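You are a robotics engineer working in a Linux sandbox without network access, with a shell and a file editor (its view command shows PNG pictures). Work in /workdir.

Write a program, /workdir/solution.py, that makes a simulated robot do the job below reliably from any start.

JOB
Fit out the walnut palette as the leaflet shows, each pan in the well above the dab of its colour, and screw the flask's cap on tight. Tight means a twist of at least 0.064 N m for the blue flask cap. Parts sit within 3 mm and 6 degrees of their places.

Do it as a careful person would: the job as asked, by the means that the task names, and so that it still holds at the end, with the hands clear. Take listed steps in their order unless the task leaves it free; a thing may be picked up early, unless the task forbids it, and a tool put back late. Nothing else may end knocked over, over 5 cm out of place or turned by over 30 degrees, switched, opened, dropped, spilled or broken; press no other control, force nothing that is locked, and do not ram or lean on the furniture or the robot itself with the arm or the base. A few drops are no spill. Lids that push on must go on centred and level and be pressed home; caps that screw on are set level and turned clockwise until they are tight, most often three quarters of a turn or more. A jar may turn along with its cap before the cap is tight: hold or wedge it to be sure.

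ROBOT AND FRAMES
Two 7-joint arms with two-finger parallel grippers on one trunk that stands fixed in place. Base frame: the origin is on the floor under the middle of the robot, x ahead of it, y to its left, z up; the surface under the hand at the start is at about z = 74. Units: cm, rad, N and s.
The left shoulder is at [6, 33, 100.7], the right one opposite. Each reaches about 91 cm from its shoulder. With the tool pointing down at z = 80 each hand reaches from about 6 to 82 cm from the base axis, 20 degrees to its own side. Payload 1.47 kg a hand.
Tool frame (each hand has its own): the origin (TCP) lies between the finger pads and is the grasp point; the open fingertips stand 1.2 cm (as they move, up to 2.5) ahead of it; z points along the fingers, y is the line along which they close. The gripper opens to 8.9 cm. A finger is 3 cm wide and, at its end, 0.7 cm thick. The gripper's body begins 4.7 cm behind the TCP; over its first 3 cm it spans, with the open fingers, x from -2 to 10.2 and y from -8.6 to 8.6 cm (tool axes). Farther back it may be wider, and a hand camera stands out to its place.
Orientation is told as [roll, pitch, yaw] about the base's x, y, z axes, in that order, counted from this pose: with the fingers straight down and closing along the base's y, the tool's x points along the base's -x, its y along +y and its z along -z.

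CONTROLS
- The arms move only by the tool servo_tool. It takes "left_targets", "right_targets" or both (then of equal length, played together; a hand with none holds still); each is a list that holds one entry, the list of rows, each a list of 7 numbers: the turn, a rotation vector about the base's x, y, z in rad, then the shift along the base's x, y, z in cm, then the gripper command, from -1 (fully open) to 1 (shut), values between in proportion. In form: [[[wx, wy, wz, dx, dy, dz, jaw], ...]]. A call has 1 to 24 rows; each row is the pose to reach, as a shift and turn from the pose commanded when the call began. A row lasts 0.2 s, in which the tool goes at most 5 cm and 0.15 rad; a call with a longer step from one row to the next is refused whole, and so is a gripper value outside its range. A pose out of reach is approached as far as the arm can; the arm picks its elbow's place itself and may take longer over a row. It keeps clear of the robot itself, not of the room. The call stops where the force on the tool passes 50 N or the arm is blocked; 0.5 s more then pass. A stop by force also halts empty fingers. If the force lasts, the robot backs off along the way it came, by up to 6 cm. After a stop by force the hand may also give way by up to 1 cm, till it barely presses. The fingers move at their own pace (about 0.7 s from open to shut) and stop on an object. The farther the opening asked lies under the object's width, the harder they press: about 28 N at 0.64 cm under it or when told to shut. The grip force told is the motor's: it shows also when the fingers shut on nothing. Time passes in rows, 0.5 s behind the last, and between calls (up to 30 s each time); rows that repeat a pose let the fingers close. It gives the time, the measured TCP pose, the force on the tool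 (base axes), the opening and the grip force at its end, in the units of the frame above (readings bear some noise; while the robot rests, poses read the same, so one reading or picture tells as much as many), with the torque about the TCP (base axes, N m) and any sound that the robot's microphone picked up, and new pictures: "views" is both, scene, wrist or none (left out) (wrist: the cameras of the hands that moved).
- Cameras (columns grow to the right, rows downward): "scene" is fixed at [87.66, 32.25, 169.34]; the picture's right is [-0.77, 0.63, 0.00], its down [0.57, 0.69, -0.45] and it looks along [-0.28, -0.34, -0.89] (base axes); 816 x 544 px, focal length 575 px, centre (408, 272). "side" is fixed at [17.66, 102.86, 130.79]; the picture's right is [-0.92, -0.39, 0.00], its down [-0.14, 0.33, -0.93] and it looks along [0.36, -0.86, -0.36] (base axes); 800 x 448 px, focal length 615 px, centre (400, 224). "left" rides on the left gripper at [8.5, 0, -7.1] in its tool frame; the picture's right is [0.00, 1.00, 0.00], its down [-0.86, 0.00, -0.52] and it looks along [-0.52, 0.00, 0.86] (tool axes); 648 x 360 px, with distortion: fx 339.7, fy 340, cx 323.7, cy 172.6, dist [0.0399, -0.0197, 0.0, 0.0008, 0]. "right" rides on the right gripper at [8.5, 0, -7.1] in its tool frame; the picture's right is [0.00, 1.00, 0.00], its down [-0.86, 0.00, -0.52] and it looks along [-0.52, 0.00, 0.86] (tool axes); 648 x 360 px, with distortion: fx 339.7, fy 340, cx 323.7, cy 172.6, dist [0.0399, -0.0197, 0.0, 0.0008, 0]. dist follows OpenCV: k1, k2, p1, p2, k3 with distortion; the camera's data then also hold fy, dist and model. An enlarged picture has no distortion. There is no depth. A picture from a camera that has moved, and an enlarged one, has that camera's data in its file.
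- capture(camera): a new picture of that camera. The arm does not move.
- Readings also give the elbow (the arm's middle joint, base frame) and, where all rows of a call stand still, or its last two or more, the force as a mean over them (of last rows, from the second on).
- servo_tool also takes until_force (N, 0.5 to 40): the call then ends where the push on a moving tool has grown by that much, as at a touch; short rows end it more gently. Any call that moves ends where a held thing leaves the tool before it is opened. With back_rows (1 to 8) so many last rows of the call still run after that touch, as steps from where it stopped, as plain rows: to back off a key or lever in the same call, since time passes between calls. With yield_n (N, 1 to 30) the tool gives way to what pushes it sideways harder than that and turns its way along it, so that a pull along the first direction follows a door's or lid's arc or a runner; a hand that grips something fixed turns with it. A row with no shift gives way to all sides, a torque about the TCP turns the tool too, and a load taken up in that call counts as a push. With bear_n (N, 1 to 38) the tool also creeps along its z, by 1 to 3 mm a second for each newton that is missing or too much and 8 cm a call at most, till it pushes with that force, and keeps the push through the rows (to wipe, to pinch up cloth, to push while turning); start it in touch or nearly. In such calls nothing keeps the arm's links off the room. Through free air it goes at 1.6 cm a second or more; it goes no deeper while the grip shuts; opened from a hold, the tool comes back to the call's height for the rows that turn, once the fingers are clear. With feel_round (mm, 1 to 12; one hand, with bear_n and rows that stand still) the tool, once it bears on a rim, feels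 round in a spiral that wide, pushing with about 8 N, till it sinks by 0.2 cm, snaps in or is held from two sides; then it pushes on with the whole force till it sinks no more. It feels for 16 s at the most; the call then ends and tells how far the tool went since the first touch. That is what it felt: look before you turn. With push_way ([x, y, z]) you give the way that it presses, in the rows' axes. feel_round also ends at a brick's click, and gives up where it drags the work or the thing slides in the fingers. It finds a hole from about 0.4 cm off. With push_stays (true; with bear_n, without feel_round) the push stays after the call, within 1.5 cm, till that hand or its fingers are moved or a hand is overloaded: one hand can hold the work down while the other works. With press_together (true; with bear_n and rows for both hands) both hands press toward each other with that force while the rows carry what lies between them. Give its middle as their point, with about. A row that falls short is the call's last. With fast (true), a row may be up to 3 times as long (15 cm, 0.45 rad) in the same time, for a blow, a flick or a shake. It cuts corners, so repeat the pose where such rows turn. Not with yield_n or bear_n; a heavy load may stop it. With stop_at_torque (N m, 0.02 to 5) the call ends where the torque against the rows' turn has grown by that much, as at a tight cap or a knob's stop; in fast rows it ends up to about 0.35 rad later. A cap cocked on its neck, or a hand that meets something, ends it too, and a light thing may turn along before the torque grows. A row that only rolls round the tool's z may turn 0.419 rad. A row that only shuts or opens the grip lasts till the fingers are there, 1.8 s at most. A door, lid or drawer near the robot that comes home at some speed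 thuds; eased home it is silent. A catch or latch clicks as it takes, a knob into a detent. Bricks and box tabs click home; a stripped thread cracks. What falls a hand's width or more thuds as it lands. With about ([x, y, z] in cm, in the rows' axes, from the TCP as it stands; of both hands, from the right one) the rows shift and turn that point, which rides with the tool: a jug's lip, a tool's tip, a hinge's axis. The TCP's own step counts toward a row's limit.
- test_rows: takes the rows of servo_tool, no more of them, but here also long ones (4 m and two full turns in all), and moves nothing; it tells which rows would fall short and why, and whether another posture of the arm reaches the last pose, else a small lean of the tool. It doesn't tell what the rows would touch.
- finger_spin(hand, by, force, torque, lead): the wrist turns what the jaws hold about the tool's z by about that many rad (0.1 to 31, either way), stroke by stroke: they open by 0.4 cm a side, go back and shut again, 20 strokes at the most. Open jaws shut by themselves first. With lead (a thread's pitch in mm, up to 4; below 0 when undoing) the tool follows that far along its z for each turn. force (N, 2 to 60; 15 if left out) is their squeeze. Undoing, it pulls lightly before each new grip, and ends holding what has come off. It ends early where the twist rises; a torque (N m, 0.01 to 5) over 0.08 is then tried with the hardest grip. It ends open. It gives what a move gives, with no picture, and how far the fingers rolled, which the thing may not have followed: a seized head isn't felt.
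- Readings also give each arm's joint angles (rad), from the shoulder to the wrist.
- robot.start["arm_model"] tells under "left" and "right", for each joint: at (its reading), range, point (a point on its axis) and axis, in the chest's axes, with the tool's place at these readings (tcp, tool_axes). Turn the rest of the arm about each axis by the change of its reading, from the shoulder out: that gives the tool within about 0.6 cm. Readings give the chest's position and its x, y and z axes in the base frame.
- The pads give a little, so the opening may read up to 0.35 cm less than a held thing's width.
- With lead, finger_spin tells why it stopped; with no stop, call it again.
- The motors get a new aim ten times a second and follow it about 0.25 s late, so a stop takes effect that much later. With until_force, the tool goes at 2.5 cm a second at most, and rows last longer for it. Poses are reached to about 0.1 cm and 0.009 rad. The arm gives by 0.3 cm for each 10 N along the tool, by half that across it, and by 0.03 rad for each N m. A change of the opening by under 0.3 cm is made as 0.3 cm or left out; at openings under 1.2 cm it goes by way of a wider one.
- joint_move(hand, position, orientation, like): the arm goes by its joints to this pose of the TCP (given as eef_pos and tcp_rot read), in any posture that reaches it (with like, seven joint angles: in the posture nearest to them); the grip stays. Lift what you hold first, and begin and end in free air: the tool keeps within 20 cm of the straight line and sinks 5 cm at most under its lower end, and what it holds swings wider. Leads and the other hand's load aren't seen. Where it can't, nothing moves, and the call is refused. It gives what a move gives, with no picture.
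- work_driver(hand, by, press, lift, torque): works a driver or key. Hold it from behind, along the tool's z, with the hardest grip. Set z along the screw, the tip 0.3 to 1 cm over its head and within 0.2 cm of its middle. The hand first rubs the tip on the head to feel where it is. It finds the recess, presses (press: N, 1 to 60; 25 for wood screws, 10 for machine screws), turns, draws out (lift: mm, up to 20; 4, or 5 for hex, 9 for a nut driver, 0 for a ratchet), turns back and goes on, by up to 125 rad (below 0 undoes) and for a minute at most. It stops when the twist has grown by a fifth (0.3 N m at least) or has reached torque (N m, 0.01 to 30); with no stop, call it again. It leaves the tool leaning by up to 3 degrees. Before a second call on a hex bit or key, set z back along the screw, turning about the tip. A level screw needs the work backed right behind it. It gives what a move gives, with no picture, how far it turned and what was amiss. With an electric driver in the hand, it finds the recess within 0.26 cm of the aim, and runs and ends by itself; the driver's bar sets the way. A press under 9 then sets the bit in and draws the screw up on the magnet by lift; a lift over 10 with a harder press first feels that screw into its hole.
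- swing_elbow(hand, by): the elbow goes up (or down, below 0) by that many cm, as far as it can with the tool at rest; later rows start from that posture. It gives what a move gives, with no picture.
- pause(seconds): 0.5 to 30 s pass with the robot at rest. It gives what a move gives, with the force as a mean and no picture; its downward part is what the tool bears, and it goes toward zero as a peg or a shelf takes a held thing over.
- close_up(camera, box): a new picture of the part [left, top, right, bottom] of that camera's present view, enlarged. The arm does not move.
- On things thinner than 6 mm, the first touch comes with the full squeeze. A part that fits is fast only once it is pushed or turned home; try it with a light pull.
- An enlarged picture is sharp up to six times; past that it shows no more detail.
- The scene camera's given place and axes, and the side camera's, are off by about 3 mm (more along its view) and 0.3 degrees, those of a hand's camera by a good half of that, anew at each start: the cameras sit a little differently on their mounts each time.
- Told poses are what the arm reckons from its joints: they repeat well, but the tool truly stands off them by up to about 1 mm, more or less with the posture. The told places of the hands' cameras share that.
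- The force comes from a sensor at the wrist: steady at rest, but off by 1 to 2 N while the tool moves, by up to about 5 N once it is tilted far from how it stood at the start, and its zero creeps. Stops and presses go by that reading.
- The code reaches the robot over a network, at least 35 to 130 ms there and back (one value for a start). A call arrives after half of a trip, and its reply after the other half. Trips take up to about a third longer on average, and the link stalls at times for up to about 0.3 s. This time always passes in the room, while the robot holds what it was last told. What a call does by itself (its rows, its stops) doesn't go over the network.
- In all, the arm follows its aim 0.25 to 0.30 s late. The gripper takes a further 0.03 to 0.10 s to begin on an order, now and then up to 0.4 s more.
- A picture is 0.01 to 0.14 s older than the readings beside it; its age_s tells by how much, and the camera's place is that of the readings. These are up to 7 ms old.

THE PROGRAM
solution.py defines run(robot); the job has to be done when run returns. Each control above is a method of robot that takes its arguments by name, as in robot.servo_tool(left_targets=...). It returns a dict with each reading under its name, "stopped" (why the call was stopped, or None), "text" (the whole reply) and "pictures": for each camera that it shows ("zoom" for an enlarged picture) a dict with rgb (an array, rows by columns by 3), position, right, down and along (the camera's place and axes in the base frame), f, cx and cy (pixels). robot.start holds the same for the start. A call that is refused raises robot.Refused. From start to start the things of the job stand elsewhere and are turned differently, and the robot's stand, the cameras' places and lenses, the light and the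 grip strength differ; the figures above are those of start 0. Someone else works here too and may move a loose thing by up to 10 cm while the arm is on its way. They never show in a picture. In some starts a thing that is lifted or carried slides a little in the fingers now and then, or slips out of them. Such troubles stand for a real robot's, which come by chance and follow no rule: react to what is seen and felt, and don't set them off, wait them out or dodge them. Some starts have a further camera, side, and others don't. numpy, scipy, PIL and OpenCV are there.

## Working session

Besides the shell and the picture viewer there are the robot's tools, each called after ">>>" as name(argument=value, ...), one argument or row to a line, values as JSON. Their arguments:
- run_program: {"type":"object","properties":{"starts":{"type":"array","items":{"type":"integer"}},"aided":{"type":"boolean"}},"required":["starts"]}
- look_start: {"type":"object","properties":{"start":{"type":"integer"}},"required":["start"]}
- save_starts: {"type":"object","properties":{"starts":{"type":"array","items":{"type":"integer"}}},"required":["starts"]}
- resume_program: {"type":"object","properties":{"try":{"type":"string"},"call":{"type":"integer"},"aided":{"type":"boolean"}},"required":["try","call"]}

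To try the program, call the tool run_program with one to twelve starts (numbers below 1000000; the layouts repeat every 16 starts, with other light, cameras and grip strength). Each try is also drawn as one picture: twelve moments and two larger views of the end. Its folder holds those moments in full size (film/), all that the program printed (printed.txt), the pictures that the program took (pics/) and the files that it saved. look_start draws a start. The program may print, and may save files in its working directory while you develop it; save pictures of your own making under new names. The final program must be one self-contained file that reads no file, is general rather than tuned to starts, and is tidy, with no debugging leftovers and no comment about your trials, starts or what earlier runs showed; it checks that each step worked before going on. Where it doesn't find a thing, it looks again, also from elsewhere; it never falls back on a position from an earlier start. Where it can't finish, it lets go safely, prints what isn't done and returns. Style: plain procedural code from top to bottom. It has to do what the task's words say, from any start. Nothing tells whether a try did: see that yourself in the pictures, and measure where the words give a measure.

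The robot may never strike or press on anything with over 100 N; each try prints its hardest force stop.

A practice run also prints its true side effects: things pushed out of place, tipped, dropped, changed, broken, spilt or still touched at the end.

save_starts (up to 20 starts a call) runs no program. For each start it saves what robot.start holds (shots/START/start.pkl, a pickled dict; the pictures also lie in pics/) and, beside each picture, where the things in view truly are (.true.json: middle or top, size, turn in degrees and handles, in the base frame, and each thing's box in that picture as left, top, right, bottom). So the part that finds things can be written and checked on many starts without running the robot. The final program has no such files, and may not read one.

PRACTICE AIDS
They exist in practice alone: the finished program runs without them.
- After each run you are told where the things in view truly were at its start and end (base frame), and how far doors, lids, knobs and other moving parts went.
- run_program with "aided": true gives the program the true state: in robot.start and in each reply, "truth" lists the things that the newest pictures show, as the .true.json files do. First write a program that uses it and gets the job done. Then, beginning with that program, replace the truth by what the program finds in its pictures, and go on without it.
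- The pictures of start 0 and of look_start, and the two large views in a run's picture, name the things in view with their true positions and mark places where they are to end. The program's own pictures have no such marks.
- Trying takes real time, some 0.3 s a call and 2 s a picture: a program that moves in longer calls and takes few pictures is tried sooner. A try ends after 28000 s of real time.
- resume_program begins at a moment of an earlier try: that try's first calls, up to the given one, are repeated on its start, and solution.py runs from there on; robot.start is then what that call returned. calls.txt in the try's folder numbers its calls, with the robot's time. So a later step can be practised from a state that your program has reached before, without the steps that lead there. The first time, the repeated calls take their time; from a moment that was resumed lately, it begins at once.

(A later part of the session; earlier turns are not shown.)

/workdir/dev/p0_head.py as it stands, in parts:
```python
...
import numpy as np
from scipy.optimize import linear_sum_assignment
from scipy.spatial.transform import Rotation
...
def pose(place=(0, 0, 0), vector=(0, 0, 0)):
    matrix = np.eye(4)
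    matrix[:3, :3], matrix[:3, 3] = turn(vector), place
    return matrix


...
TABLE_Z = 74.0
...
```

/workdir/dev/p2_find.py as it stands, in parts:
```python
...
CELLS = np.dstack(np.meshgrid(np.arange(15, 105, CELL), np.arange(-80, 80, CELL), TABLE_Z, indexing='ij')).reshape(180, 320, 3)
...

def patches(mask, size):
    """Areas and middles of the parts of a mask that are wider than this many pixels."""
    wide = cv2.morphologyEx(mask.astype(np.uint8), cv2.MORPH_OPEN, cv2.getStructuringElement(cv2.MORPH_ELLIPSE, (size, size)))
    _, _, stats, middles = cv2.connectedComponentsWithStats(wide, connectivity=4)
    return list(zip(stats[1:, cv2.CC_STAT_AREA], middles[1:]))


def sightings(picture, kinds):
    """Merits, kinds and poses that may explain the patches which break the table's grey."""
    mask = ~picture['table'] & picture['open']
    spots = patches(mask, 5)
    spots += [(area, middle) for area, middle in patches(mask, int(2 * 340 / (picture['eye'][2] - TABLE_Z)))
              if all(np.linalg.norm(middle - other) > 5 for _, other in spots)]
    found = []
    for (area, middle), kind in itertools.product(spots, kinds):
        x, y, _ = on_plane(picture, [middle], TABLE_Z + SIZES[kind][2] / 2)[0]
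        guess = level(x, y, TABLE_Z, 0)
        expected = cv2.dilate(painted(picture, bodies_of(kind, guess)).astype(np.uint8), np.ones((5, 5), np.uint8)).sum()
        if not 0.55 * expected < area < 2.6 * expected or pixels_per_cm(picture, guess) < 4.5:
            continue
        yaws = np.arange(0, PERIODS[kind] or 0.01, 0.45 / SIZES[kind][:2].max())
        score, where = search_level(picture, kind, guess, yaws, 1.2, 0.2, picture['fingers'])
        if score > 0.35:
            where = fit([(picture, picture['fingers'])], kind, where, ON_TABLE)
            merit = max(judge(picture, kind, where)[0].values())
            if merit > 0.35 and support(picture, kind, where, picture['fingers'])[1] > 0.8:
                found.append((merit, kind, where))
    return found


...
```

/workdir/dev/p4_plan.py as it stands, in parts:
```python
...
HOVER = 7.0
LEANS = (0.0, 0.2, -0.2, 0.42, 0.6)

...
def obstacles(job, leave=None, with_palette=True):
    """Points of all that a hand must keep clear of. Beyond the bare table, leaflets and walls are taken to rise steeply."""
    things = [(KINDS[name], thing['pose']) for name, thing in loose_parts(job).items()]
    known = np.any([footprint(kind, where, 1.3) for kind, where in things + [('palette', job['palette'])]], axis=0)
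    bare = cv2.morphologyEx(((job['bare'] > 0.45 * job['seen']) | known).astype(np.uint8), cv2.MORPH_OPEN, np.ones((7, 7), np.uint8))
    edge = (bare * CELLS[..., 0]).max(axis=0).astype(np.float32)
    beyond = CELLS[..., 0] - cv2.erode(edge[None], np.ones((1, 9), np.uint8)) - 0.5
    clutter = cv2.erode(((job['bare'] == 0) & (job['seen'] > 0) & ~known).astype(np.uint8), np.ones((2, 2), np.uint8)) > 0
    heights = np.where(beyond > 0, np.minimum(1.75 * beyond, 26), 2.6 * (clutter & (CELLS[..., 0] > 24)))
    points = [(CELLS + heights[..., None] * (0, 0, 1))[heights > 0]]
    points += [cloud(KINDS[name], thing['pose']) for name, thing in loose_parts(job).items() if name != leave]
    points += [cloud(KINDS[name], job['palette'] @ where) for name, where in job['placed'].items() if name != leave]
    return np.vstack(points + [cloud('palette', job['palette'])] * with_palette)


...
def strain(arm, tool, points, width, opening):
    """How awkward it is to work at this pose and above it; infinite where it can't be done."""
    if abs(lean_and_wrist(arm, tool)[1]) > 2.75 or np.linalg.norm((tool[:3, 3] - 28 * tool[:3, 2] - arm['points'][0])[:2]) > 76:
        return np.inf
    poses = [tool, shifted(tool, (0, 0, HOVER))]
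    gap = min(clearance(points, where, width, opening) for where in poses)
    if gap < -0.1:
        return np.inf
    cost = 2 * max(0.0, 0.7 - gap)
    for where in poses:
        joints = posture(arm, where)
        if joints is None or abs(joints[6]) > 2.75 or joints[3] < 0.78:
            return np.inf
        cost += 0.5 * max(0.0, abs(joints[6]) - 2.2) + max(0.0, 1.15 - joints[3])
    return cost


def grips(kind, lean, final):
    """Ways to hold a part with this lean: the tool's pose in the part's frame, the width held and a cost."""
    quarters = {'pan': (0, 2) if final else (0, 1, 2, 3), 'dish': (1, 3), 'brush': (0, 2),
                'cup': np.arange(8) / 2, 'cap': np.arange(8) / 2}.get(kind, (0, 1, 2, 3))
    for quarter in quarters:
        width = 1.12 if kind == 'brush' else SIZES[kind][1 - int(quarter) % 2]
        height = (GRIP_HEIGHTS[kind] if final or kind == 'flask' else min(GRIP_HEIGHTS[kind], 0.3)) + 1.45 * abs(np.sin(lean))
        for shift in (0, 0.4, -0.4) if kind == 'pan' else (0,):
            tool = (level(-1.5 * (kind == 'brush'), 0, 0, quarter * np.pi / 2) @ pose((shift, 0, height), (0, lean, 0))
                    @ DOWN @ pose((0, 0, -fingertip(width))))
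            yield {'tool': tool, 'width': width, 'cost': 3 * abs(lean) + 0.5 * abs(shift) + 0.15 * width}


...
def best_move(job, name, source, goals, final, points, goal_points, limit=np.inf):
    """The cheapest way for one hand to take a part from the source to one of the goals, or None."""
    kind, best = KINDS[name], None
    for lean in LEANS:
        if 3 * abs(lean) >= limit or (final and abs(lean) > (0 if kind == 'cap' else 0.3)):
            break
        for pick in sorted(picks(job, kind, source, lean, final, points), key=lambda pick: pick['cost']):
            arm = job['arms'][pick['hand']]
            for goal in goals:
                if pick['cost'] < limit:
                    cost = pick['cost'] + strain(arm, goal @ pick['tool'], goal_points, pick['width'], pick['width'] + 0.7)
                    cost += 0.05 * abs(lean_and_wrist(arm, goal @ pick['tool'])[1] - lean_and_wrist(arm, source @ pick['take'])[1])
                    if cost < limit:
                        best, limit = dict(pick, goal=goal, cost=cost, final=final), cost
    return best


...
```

View /workdir/tmp/a.png

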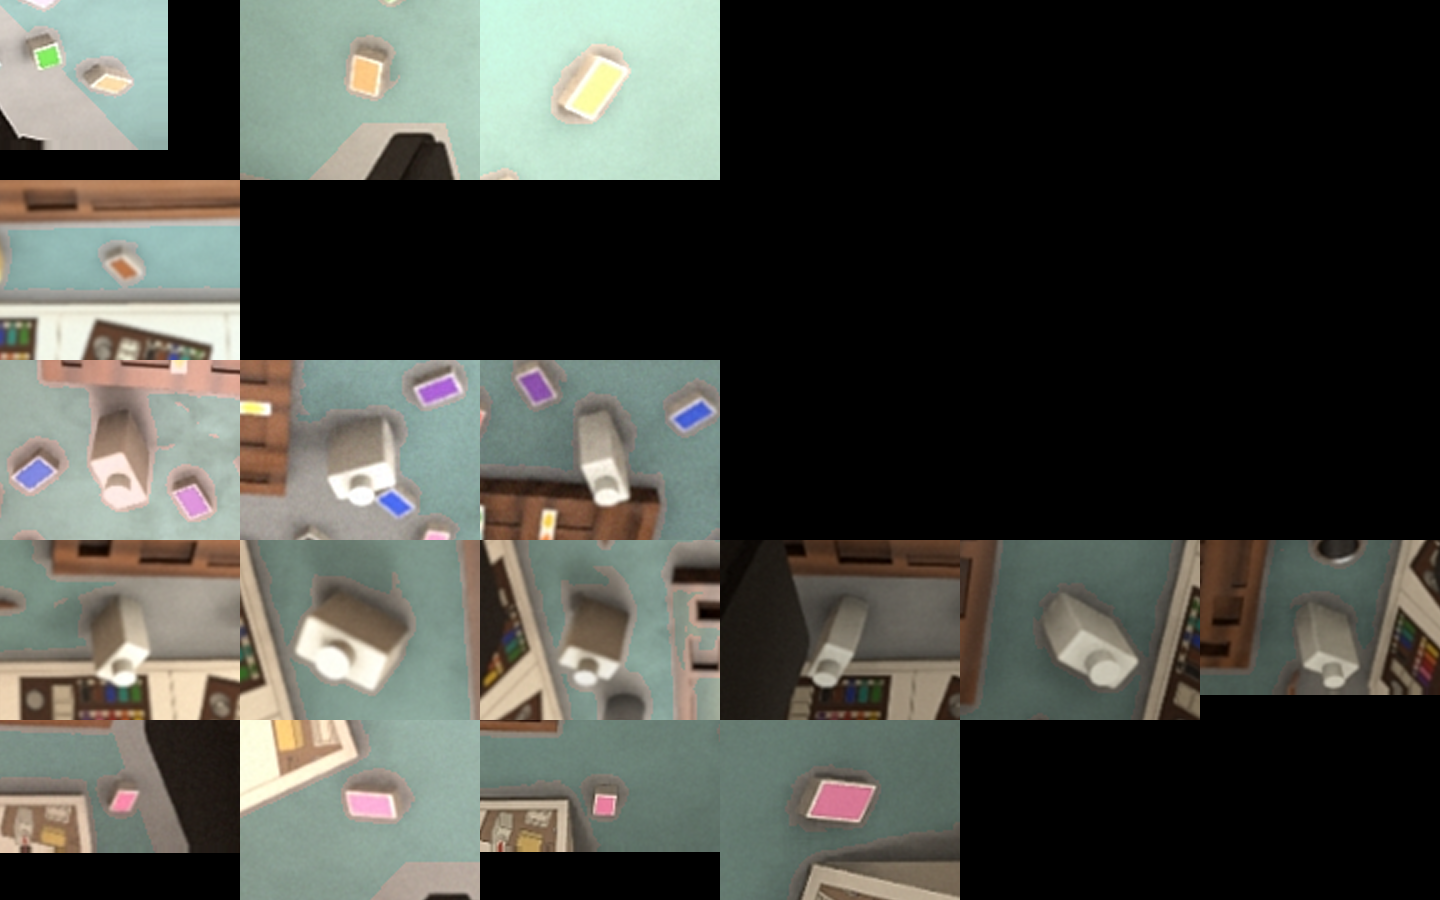

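```bash
cd /workdir && cat > dev/ed.py <<'E'
def sub(f,*pairs):
    f='/workdir/dev/'+f; s=open(f).read()
    for a,b in zip(pairs[::2],pairs[1::2]):
        assert s.count(a)==1,(f,s.count(a),a[:80]); s=s.replace(a,b)
    open(f,'w').write(s)
def between(f,a,b,new):
    f='/workdir/dev/'+f; s=open(f).read(); i=s.index(a); j=s.index(b,i) if b else len(s)
    open(f,'w').write(s[:i]+new+s[j:])
E
python3 - <<'E'
exec(open('/workdir/dev/ed.py').read())
between('p2_find.py',"def patches(","def sightings(",'''def patches(mask, size):
    """Areas and middles of the parts of a mask that are wider than this many pixels."""
    disc = cv2.getStructuringElement(cv2.MORPH_ELLIPSE, (size, size))
    count, labels, _, middles = cv2.connectedComponentsWithStats(cv2.erode(mask.astype(np.uint8), disc), connectivity=4)
    areas = np.bincount(cv2.dilate(labels.astype(np.float32), disc).astype(int).ravel(), minlength=count)
    return list(zip(areas[1:], middles[1:]))


''')
sub('p2_find.py',"""    spots += [(area, middle) for area, middle in patches(mask, int(2 * 340 / (picture['eye'][2] - TABLE_Z)))
              if all(np.linalg.norm(middle - other) > 5 for _, other in spots)]
""","""    for width in (1.3, 2.4):
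        spots += [(area, middle) for area, middle in patches(mask, int(width * 340 / (picture['eye'][2] - TABLE_Z)) | 1)
                  if all(np.linalg.norm(middle - other) > 5 or area < 0.6 * size for size, other in spots)]
""")
sub('p4_plan.py',"""    bare = cv2.morphologyEx(((job['bare'] > 0.45 * job['seen']) | known).astype(np.uint8), cv2.MORPH_OPEN, np.ones((7, 7), np.uint8))
    edge = (bare * CELLS[..., 0]).max(axis=0).astype(np.float32)
    beyond = CELLS[..., 0] - cv2.erode(edge[None], np.ones((1, 9), np.uint8)) - 0.5
""","""    bare = grey_opening((job['bare'] > 0.35 * job['seen']) | known, 5)
    edge = grey_opening(grey_closing((bare * CELLS[..., 0]).max(axis=0), 23), 15)
    beyond = CELLS[..., 0] - grey_erosion(edge, 7) - 0.8
""","LEANS = (0.0, 0.2, -0.2, 0.42, 0.6)","LEANS = (0.0, 0.2, -0.2, 0.42, 0.6, 0.75)",
"pose((shift, 0, height), (0, lean, 0))","pose((shift - lean, 0, height), (0, lean, 0))","'cost': 3 * abs(lean)","'cost': 4 * abs(lean)","if 3 * abs(lean) >= limit","if 4 * abs(lean) >= limit",
"    cost = 2 * max(0.0, 0.7 - gap)","    cost = 1.5 * max(0.0, 0.35 - gap) + 0.7 * max(0.0, 0.8 - gap)")
sub('p0_head.py',"from scipy.optimize","from scipy.ndimage import grey_closing, grey_erosion, grey_opening\nfrom scipy.optimize")
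E
export OMP_NUM_THREADS=1 OPENBLAS_NUM_THREADS=1; (python3 tmp/y2.py 0 > tmp/o1 2>&1 &  python3 tmp/y2.py 1 > tmp/o2 2>&1; wait); cat tmp/o1 tmp/o2 | sed -E 's/ [a-z]{3}:[lr][01]\.[0-9]( |$)/ /g; s/ [a-z]{3}:[lr][01]\.[0-9]( |$)/ /g; s/ [a-z]{3}:[lr][01]\.[0-9]( |$)/ /g'
```

```text
17 24 1s True [0.837 0.859] pal err 0.27 -0.002 True missing ['cup'] wrong [] low 0.58 false ['0.58 sponge', '0.59 sponge']
    4s blu:l1.1 
19 19 1s True [0.748 0.88 ] pal err 0.31 -0.006 True missing [] wrong ['orange'] low 0.55 false ['0.44 sponge', '0.44 sponge']
    8s ora:l2.1~0.2 yel:l>2.0~0.4 bla:l1.3~0.2 tea:l1.9~0.2 spo:r1.5~0.2 bru:l1.0~0.2 fla:r2.4~0.2 
21 19 1s True [0.834 0.864] pal err 0.22 -0.001 True missing [] wrong [] low 0.58 false ['0.45 sponge', '0.52 black']
    4s blu:l1.0 cap:r>1.6~0.2
26 21 1s True [0.746 0.866] pal err 0.13 0.002 True missing [] wrong [] low 0.59 false ['0.41 black', '0.42 sponge']
    4s blu:l1.0 cap:r1.4
28 21 1s True [0.834 0.866] pal err 0.12 0.000 True missing [] wrong [] low 0.51 false ['0.41 black', '0.53 sponge']
    5s blu:l1.0 cap:r1.4
30 21 1s True [0.814 1.   ] pal err 0.07 -0.005 True missing ['flask'] wrong [] low 0.56 false ['0.42 black', '0.46 cup']
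    3s bla:l1.3~0.2 bru:r1.2~0.2 
18 22 1s True [0.754 0.907] pal err 0.39 -0.002 True missing [] wrong [] low 0.54 false ['0.40 brown', '0.40 brown']
    5s pin:l>3.5~0.4 gre:l1.0 bru:r1.2~0.2 
20 20 1s True [0.742 1.   ] pal err 0.29 -0.010 True missing [] wrong ['brown'] low 0.51 false ['0.55 sponge', '0.57 sponge']
    21s pur:r1.6~0.2 red:l2.3~0.2 bro:r2.4~0.2 fla:r0.4 cap:r>1.2~0.2
23 22 1s True [0.791 0.899] pal err 0.07 0.003 True missing [] wrong [] low 0.55 false ['0.42 brush', '0.52 sponge']
    5s blu:l1.0 cap:l1.4
27 20 1s True [0.823 0.948] pal err 0.13 0.007 True missing [] wrong [] low 0.54 false ['0.47 sponge', '0.49 black']
    4s bla:l1.3~0.2 bru:r1.5~0.2 
29 24 1s True [0.825 1.   ] pal err 0.21 -0.002 True missing [] wrong [] low 0.54 false ['0.41 red', '0.43 black']
    11s red:l>0.4 ora:l>0.3 blu:l>1.1~0.2 gre:r1.8~0.2 
31 22 1s True [0.807 0.962] pal err 0.18 -0.000 True missing [] wrong [] low 0.46 false ['0.43 black', '0.57 sponge']
    6s blu:r1.0 gre:l>1.4~0.2 
```

```bash
cd /workdir && wc -l dev/*.py && cat dev/build.py dev/dbg.py dev/p0_head.py dev/p1_vision.py
```

```text
   48 dev/base.py
    9 dev/build.py
   18 dev/dbg.py
    8 dev/ed.py
   39 dev/kin0.py
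   34 dev/off.py
  113 dev/p0_head.py
  215 dev/p1_vision.py
  190 dev/p2_find.py
  176 dev/p3_arm.py
  150 dev/p4_plan.py
  312 dev/p5_job.py
   30 dev/t1.py
   23 dev/t2.py
   58 dev/t3.py
   21 dev/t4.py
   19 dev/t5.py
   25 dev/util.py
 1488 total
import sys,glob,re
src=''.join(open(f).read() for f in sorted(glob.glob('/workdir/dev/p[0-9]_*.py')))
if 'final' in sys.argv:
    src=''.join(l for l in src.splitlines(True) if not l.rstrip().endswith('# DBG'))
    src=src.replace('.Refused as refusal:','.Refused:')
else:
    src+='\n\n'+open('/workdir/dev/dbg.py').read()
    for f in sys.argv[1:]: src+='\n'+open(f).read()
compile(src,'solution.py','exec'); open('/workdir/solution.py','w').write(src); print(len(src.splitlines()),'lines')
import pickle, time
np.set_printoptions(precision=3, suppress=True, linewidth=250)
class Log:
    def __init__(s,robot):
        s.r=robot; s.start=robot.start; s.Refused=robot.Refused; s.log=[('start',{},s.strip(robot.start))]
    def strip(s,r):
        o={k:v for k,v in r.items() if k!='pictures'}
        o['pictures']={c:{a:b for a,b in p.items() if a!='rgb'} for c,p in (r.get('pictures') or {}).items()}
        return o
    def __getattr__(s,n):
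        f=getattr(s.r,n)
        def g(**k):
            r=f(**k); s.log.append((n,k,s.strip(r)))
            if len(s.log)%40==0: s.save()
            return r
        return g
    def save(s): pickle.dump(s.log,open('log.pkl','wb'))
def say(job,*a): print('[%d %.0f]'%(len(getattr(job.get('robot'),'log',[]))-1,job.get('t',0)),*a,flush=True)
"""Fits out the walnut palette in the leaflet's order and screws the flask's cap on.

Lengths are in cm. A pose is a 4 x 4 matrix in the base frame; a part's origin is the middle of its foot.
"""
import itertools

import cv2
import numpy as np
from scipy.ndimage import grey_closing, grey_erosion, grey_opening
from scipy.optimize import linear_sum_assignment
from scipy.spatial.transform import Rotation


# ---------------------------------------------------------------- geometry

def turn(vector):
    return cv2.Rodrigues(np.asarray(vector, float))[0]


def turn_vector(matrix):
    return Rotation.from_matrix(matrix[:3, :3]).as_rotvec()


def pose(place=(0, 0, 0), vector=(0, 0, 0)):
    matrix = np.eye(4)
    matrix[:3, :3], matrix[:3, 3] = turn(vector), place
    return matrix


def level(x, y, z, yaw):
    return pose((x, y, z), (0, 0, yaw))


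def shifted(matrix, shift):
    return pose(shift) @ matrix


def apply(matrix, points):
    return np.asarray(points, float) @ matrix[:3, :3].T + matrix[:3, 3]


def yaw_of(matrix):
    return np.arctan2(matrix[1, 0] - matrix[0, 1], matrix[0, 0] + matrix[1, 1])


def apart(first, second):
    return np.linalg.norm(first[:2, 3] - second[:2, 3])


def wrap(angle):
    return (angle + np.pi) % (2 * np.pi) - np.pi


def box(length, width, low, high, radius=0.0, x=0.0, y=0.0):
    """Corner points of a box whose edges are rounded with this radius."""
    ways = np.array([way for way in itertools.product((0, 0.5, 1), repeat=3) if max(way) == 1] if radius else [(1., 1, 1)])
    corner = np.array([length, width, high - low]) / 2 - radius + radius * ways / np.linalg.norm(ways, axis=1)[:, None]
    return np.vstack([corner * signs for signs in itertools.product((-1, 1), repeat=3)]) + (x, y, (low + high) / 2)


def drum(radius, low, high, x=0.0, y=0.0):
    angles = np.arange(40) * np.pi / 20
    return np.array([(x + radius * np.cos(a), y + radius * np.sin(a), z) for a in angles for z in {low, high}])


def rod(*stations):
    """A round body along x at the brush's height, from pairs of x and radius."""
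    angles = np.arange(20) * np.pi / 10
    return np.array([(x, radius * np.cos(a), 0.6 + radius * np.sin(a)) for x, radius in stations for a in angles])


# ---------------------------------------------------------------- the kit

TABLE_Z = 74.0
PALETTE_HEIGHT = 2.0
WARM = ('purple', 'pink', 'red', 'orange', 'yellow')
COOL = ('black', 'brown', 'blue', 'teal', 'green')
WELLS = [(x, y) for y in (1.3, -4.5) for x in (-0.2, -2.7, -5.2, -7.7, -10.2)]
DAB_BELOW_WELL = 2.15

# Every shape is a list of convex bodies; a later body hides the earlier ones.
SHAPES = {
    'pan': [box(1.9, 3.0, 0, 1.14, 0.1), box(1.62, 2.72, 1.14, 1.18)],
    'dish': [box(4.0, 8.0, 0, 1.4, 0.12)] + [box(3.34, 2.22, 1.36, 1.36, y=y) for y in (-2.55, 0, 2.55)],
    'sponge': [box(4.0, 2.4, 0, 2.2, 0.33)],
    'brush': [rod((-6.25, 0.48), (-2, 0.56), (1.73, 0.6)), rod((1.73, 0.52), (3.75, 0.36)),
              rod((3.75, 0.36), (4.6, 0.4), (6.25, 0.03))],
    'cup': [drum(1.9, 0, 3.2), drum(1.82, 3.2, 3.2), drum(1.6, 3.2, 3.2)],
    'flask': [box(2.4, 4.4, 0, 5.2, 0.31), drum(0.85, 5.2, 6.4), drum(0.85, 6.4, 6.4)],
    'cap': [np.vstack([drum(1.25, 0, 1.45), drum(1.15, 1.55, 1.55)])],
    'fingers': [box(3.16, 0.76, -4.9, 1.09, 0.05, y=y) for y in (-4.83, 4.83)],
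    'palette': [box(25.6, 15.8, 0, 2), box(25.6, 15.8, 2, 2), box(12.76, 1.28, 2, 2, x=-5.2, y=6.0),
                box(4.12, 2.52, 2, 2, x=4.3, y=5.3), box(4.12, 8.12, 2, 2, x=4.3, y=-2.1),
                box(2.52, 4.52, 2, 2, x=9.8, y=3.7), drum(1.98, 2, 2, x=9.8, y=-3.5)]
               + [box(2.02, 3.12, 2, 2, x=x, y=y) for x, y in WELLS]
               + [box(12.5, 1.0, 2.02, 2.02, x=-5.2, y=y - DAB_BELOW_WELL) for y in (1.3, -4.5)],
}
SIZES = {kind: np.ptp(np.vstack(bodies), axis=0) for kind, bodies in SHAPES.items()}
# Turn about the upright axis after which a thing looks the same; 0 for round things.
PERIODS = {'pan': np.pi, 'dish': np.pi, 'sponge': np.pi, 'flask': np.pi, 'brush': 2 * np.pi, 'palette': 2 * np.pi,
           'cup': 0, 'cap': 0}

# Colours on a scale where the table is a grey of 0.45.
COLOURS = {'purple': (0.43, 0.26, 0.58), 'pink': (0.82, 0.5, 0.64), 'red': (0.73, 0.2, 0.2), 'orange': (0.86, 0.49, 0.2),
           'yellow': (0.91, 0.83, 0.21), 'black': (0.18, 0.17, 0.17), 'brown': (0.47, 0.29, 0.19), 'blue': (0.21, 0.31, 0.7),
           'teal': (0.21, 0.58, 0.58), 'green': (0.28, 0.54, 0.22), 'sponge': (0.87, 0.69, 0.28), 'cap': (0.15, 0.27, 0.58),
           'brush': (0.55, 0.15, 0.15), 'dish': (0.62, 0.61, 0.59), 'flask': (0.84, 0.84, 0.83), 'cup': (0.35, 0.35, 0.35)}
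KINDS = {name: 'pan' if name in WARM + COOL else name for name in COLOURS}
# The middle of each pocket on the palette, and how deep the pockets are.
POCKETS = {'dish': (4.3, -2.1), 'sponge': (4.3, 5.3), 'brush': (-5.2, 6.0), 'cup': (9.8, -3.5), 'flask': (9.8, 3.7)}
DEPTHS = {'pan': 0.4, 'dish': 0.5, 'sponge': 0.8, 'brush': 0.4, 'cup': 0.8, 'flask': 1.4}
# How far over a part's foot the fingertips stay.
GRIP_HEIGHTS = {'pan': 0.48, 'dish': 0.58, 'sponge': 0.85, 'brush': 0.2, 'cup': 1.6, 'flask': 2.3, 'cap': 0.35}


# ---------------------------------------------------------------- pictures and edge fitting

def prepare(shot, tool, width):
    """A picture without distortion, with its edge directions and the fingers that stand in it."""
    lens = np.array([[shot['f'], 0, shot['cx'] - 0.5], [0, shot.get('fy', shot['f']), shot['cy'] - 0.5], [0, 0, 1]])
    rgb = np.asarray(shot['rgb'], np.float32)
    if shot.get('dist') is not None:
        maps = cv2.initUndistortRectifyMap(lens, np.array(shot['dist'], float), None, lens, rgb.shape[1::-1], cv2.CV_32FC1)
        rgb = np.clip(cv2.remap(rgb, *maps, cv2.INTER_CUBIC, borderMode=cv2.BORDER_REPLICATE), 0, 255)
    soft = cv2.GaussianBlur(rgb, (0, 0), 0.7)
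    tone = np.log(soft + 25)
    tone = 0.6 * tone.mean(axis=2, keepdims=True) + 1.4 * (tone - tone.mean(axis=2, keepdims=True))
    across, down = cv2.Sobel(tone, -1, 1, 0) / 8, cv2.Sobel(tone, -1, 0, 1) / 8
    xx, yy, xy = (across * across).sum(axis=2), (down * down).sum(axis=2), (across * down).sum(axis=2)
    tip = fingertip(width)
    knuckle = max(2.0, 3.6 - width / 4)
    finger = np.vstack([box(3.3, 1.3, tip + 0.2, tip + 0.2, y=width / 2 + 0.45),
                        box(3.6, knuckle, tip - 5.0, tip - 5.0, y=width / 2 - 0.2 + knuckle / 2)])
    return {'rgb': rgb, 'soft': soft, 'slope': np.sqrt(xx + yy), 'eye': np.array(shot['position'], float),
            'field': np.dstack([xx - yy, 2 * xy]) / (xx + yy + 0.015 ** 2)[..., None],
            'matrix': lens @ np.array([shot['right'], shot['down'], shot['along']], float),
            'tool': tool, 'floor': 0.0, 'fingers': [apply(tool, finger * (1, side, 1)) for side in (-1, 1)]}


def fingertip(width):
    """How far the fingertips stand ahead of the TCP at this opening."""
    return np.sqrt(5.5 ** 2 - (width / 2 - 0.9) ** 2) - 3.0


def project(picture, points):
    rays = (points - picture['eye']) @ picture['matrix'].T
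    return rays[..., :2] / np.maximum(rays[..., 2:], 1e-3)


def on_plane(picture, pixels, z):
    rays = np.column_stack([pixels, np.ones(len(pixels))]) @ np.linalg.inv(picture['matrix']).T
    return picture['eye'] + rays * (z - picture['eye'][2]) / np.minimum(rays[:, 2:], -1e-3)


def in_frame(picture, pixels):
    return np.all((pixels > 7) & (pixels < np.array(picture['rgb'].shape[1::-1]) - 8), axis=-1)


def sample(image, pixels):
    spots = np.ascontiguousarray(pixels, np.float32).reshape(len(pixels), -1, 2)
    values = cv2.remap(image, spots, None, cv2.INTER_LINEAR, borderMode=cv2.BORDER_REPLICATE)
    return values.reshape(pixels.shape[:-1] + image.shape[2:])


def bearing(picture, points):
    """Where the lines of sight to these points cross a level plane 1 cm under the camera."""
    rays = points - picture['eye']
    return rays[:, :2] / np.maximum(-rays[:, 2:], 0.3)


def rim(picture, body):
    """The corners of a convex body that make its outline, counterclockwise."""
    return body[cv2.convexHull(bearing(picture, body).astype(np.float32), returnPoints=False)[:, 0]]


def behind(picture, corners, points, margin=0.0):
    """Which points lie within the outline with these corners, widened by the margin (rad)."""
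    ring, spots = bearing(picture, corners), bearing(picture, points)
    sides = np.roll(ring, -1, axis=0) - ring
    outward = sides[:, ::-1] * (1, -1) / (np.linalg.norm(sides, axis=1)[:, None] + 1e-12)
    return np.all(spots @ outward.T - (ring * outward).sum(axis=1) < margin + 1e-9, axis=1)


def in_sight(picture, points, cover):
    seen = in_frame(picture, project(picture, points)) & (points[:, 2] > picture['floor'])
    for body in cover:
        seen &= ~behind(picture, rim(picture, body), points, 0.008)
    return seen


def bodies_of(kind, where):
    return [apply(where, body) for body in SHAPES[kind]]


def outline(picture, kind, where, spacing):
    """Points along the edges that a thing shows in this picture, and the edges' directions."""
    points, ways = np.zeros((0, 3)), np.zeros((0, 3))
    for body in SHAPES[kind]:
        corners = rim(picture, apply(where, body))
        if len(points) and np.ptp(body[:, 2]):
            clear = ~behind(picture, corners, points, 0.002)
            points, ways = points[clear], ways[clear]
        sides = np.roll(corners, -1, axis=0) - corners
        lengths = np.linalg.norm(sides, axis=1) + 1e-9
        ends = np.cumsum(lengths)
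        along = np.arange(spacing / 2, ends[-1], spacing)
        side = np.searchsorted(ends, along)
        way = sides[side] / lengths[side, None]
        points = np.vstack([points, corners[side] + way * (along - ends[side] + lengths[side])[:, None]])
        ways = np.vstack([ways, way])
    return points, ways


def normals_at(picture, points, ways):
    steps = project(picture, points + 0.01 * ways) - project(picture, points)
    return steps[:, ::-1] * (1, -1) / (np.linalg.norm(steps, axis=1)[:, None] + 1e-12)


def doubled(normals):
    return np.column_stack([normals[:, 0] ** 2 - normals[:, 1] ** 2, 2 * normals[:, 0] * normals[:, 1]])


def support(picture, kind, where, cover):
    """How well the picture's edges bear out this pose (up to 1), and the share of the outline in sight."""
    points, ways = outline(picture, kind, where, 0.2)
    seen = in_sight(picture, points, cover)
    if seen.sum() < 8:
        return 0.0, 0.0
    points, ways = points[seen], ways[seen]
    agreement = sample(picture['field'], project(picture, points)) * doubled(normals_at(picture, points, ways))
    return agreement.sum(axis=1).mean(), seen.mean()


def search(picture, kind, guesses, axes, radius, step, cover=()):
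    """The score and pose that do best among the guesses, each shifted by up to the radius along two axes."""
    line = np.arange(-round(radius / step), round(radius / step) + 1) * step
    shifts = np.array(list(itertools.product(line, line))) @ axes
    field = cv2.GaussianBlur(picture['field'], (0, 0), 0.4 * step * pixels_per_cm(picture, guesses[0]))
    field[painted(picture, cover)] = field[[0, -1]] = field[:, [0, -1]] = 0
    best = (-1.0, guesses[0])
    for guess in guesses:
        points, ways = outline(picture, kind, guess, SIZES[kind].max() / 14)
        values = sample(field, project(picture, points + shifts[:, None]))
        scores = values.reshape(len(shifts), -1) @ doubled(normals_at(picture, points, ways)).ravel() / len(points)
        if scores.max() > best[0]:
            best = (scores.max(), shifted(guess, shifts[scores.argmax()]))
    return best


def search_level(picture, kind, guess, yaws, radius, step, cover):
    guesses = [pose(guess[:3, 3], (0, 0, yaw)) @ shifted(guess, -guess[:3, 3]) for yaw in yaws]
    return search(picture, kind, guesses, np.eye(3)[:2], radius, step, cover)


def pixels_per_cm(picture, where):
    return np.linalg.norm(np.cross(*picture['matrix'][::2])) / np.linalg.norm(where[:3, 3] - picture['eye'])


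def edge_offsets(picture, pixels, normals, reach):
    """Along each normal: how far off the nearest clear edge lies, in pixels, and how much to trust it."""
    offsets = np.arange(-np.ceil(2 * reach) - 3, np.ceil(2 * reach) + 3.5, 0.5)
    lines = pixels[:, None] + offsets[:, None] * normals[:, None]
    profile = sum(sample(picture['soft'], lines + side * normals[:, None, ::-1] * (1, -1)) for side in (-1, 0, 1)) / 3
    slope = np.linalg.norm(profile[:, 2:] - profile[:, :-2], axis=2)
    before, middle, after = slope[:, :-2], slope[:, 1:-1], slope[:, 2:]
    trust = middle ** 2 / (middle ** 2 + 6.0 ** 2) * ((middle >= before) & (middle > after))
    pick = np.arange(len(pixels)), (trust * middle ** 0.3 * np.exp(-0.5 * (offsets[2:-2] / reach) ** 2)).argmax(axis=1)
    fine = 0.25 * (before - after)[pick] / np.minimum((before - 2 * middle + after)[pick], -1e-6)
    return offsets[2:-2][pick[1]] + np.clip(fine, -0.25, 0.25), trust[pick]


def fit(views, kind, start, spread, prior=None, reach=0.2):
    """Draws a thing's outline onto the edges of the views, which are pairs of a picture and what hides things in it.

    The spread tells how far it may shift along and turn about its own axes, counted from the prior pose.
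    """
    where, prior = start, start if prior is None else prior
    for share in (1, 1, 0.7, 0.5, 0.35, 0.25, 0.2, 0.2):
        away = np.linalg.inv(prior) @ where
        matrix = np.diag(1 / np.square(spread))
        vector = -matrix @ np.r_[away[:3, 3], turn_vector(away)]
        for picture, cover in views:
            scale = pixels_per_cm(picture, where)
            points, ways = outline(picture, kind, where, max(3 / scale, SIZES[kind].max() / 150))
            seen = in_sight(picture, points, cover)
            if seen.sum() < 8:
                continue
            points, normals = points[seen], normals_at(picture, points[seen], ways[seen])
            pixels, window = project(picture, points), max(1.0, share * reach * scale)
            offsets, trust = edge_offsets(picture, pixels, normals, window)
            motions = [np.tile(axis, (len(points), 1)) for axis in where[:3, :3].T]
            motions += [np.cross(axis, points - where[:3, 3]) for axis in where[:3, :3].T]
            slopes = np.column_stack([((project(picture, points + 1e-4 * motion) - pixels) * normals).sum(axis=1) * 1e4
                                      for motion in motions])
            weights = 0.3 * trust / (1 + (offsets / (0.7 * window)) ** 2) ** 2
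            matrix += slopes.T @ (slopes * weights[:, None])
            vector += slopes.T @ (offsets * weights)
        change = np.linalg.solve(matrix, vector)
        where = where @ pose(change[:3], change[3:])
    return where


def painted(picture, bodies):
    mask = np.zeros(picture['rgb'].shape[:2], np.uint8)
    for body in bodies:
        pixels = project(picture, rim(picture, body))
        if np.abs(pixels).max() < 1e4:
            cv2.fillConvexPoly(mask, (pixels * 8).round().astype(np.int32), 1, shift=3)
    return mask > 0


def find_table(picture):
    """Marks the large, smooth, grey parts of a picture, and notes their colour as its white."""
    tone = np.log(cv2.GaussianBlur(picture['rgb'], (0, 0), 1.5) + 10)
    tint = tone[..., ::2] - tone[..., 1:2]
    picture['open'] = ~painted(picture, picture['fingers'])
    smooth = (cv2.GaussianBlur(picture['slope'], (0, 0), 1.0) < 0.022) & picture['open']
    plain = smooth & (np.abs(tint).max(axis=2) < 0.2)
    grey, light = np.median(tint[plain], axis=0), np.median(tone[plain])
    off = np.linalg.norm(tint - grey, axis=2)
    _, labels, stats, _ = cv2.connectedComponentsWithStats((smooth & (off < 0.18)).astype(np.uint8), connectivity=4)
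    least = 40 * (340 / (picture['eye'][2] - TABLE_Z)) ** 2
    table = np.zeros(smooth.shape, bool)
    for label in np.flatnonzero(stats[1:, cv2.CC_STAT_AREA] > least) + 1:
        part = labels == label
        if np.percentile(off[part], 20) < 0.05 and np.percentile(tone[part], 80) > light - 0.8:
            table |= part
    picture['table'], picture['white'] = table, np.exp([grey[0], 0, grey[1]])
```

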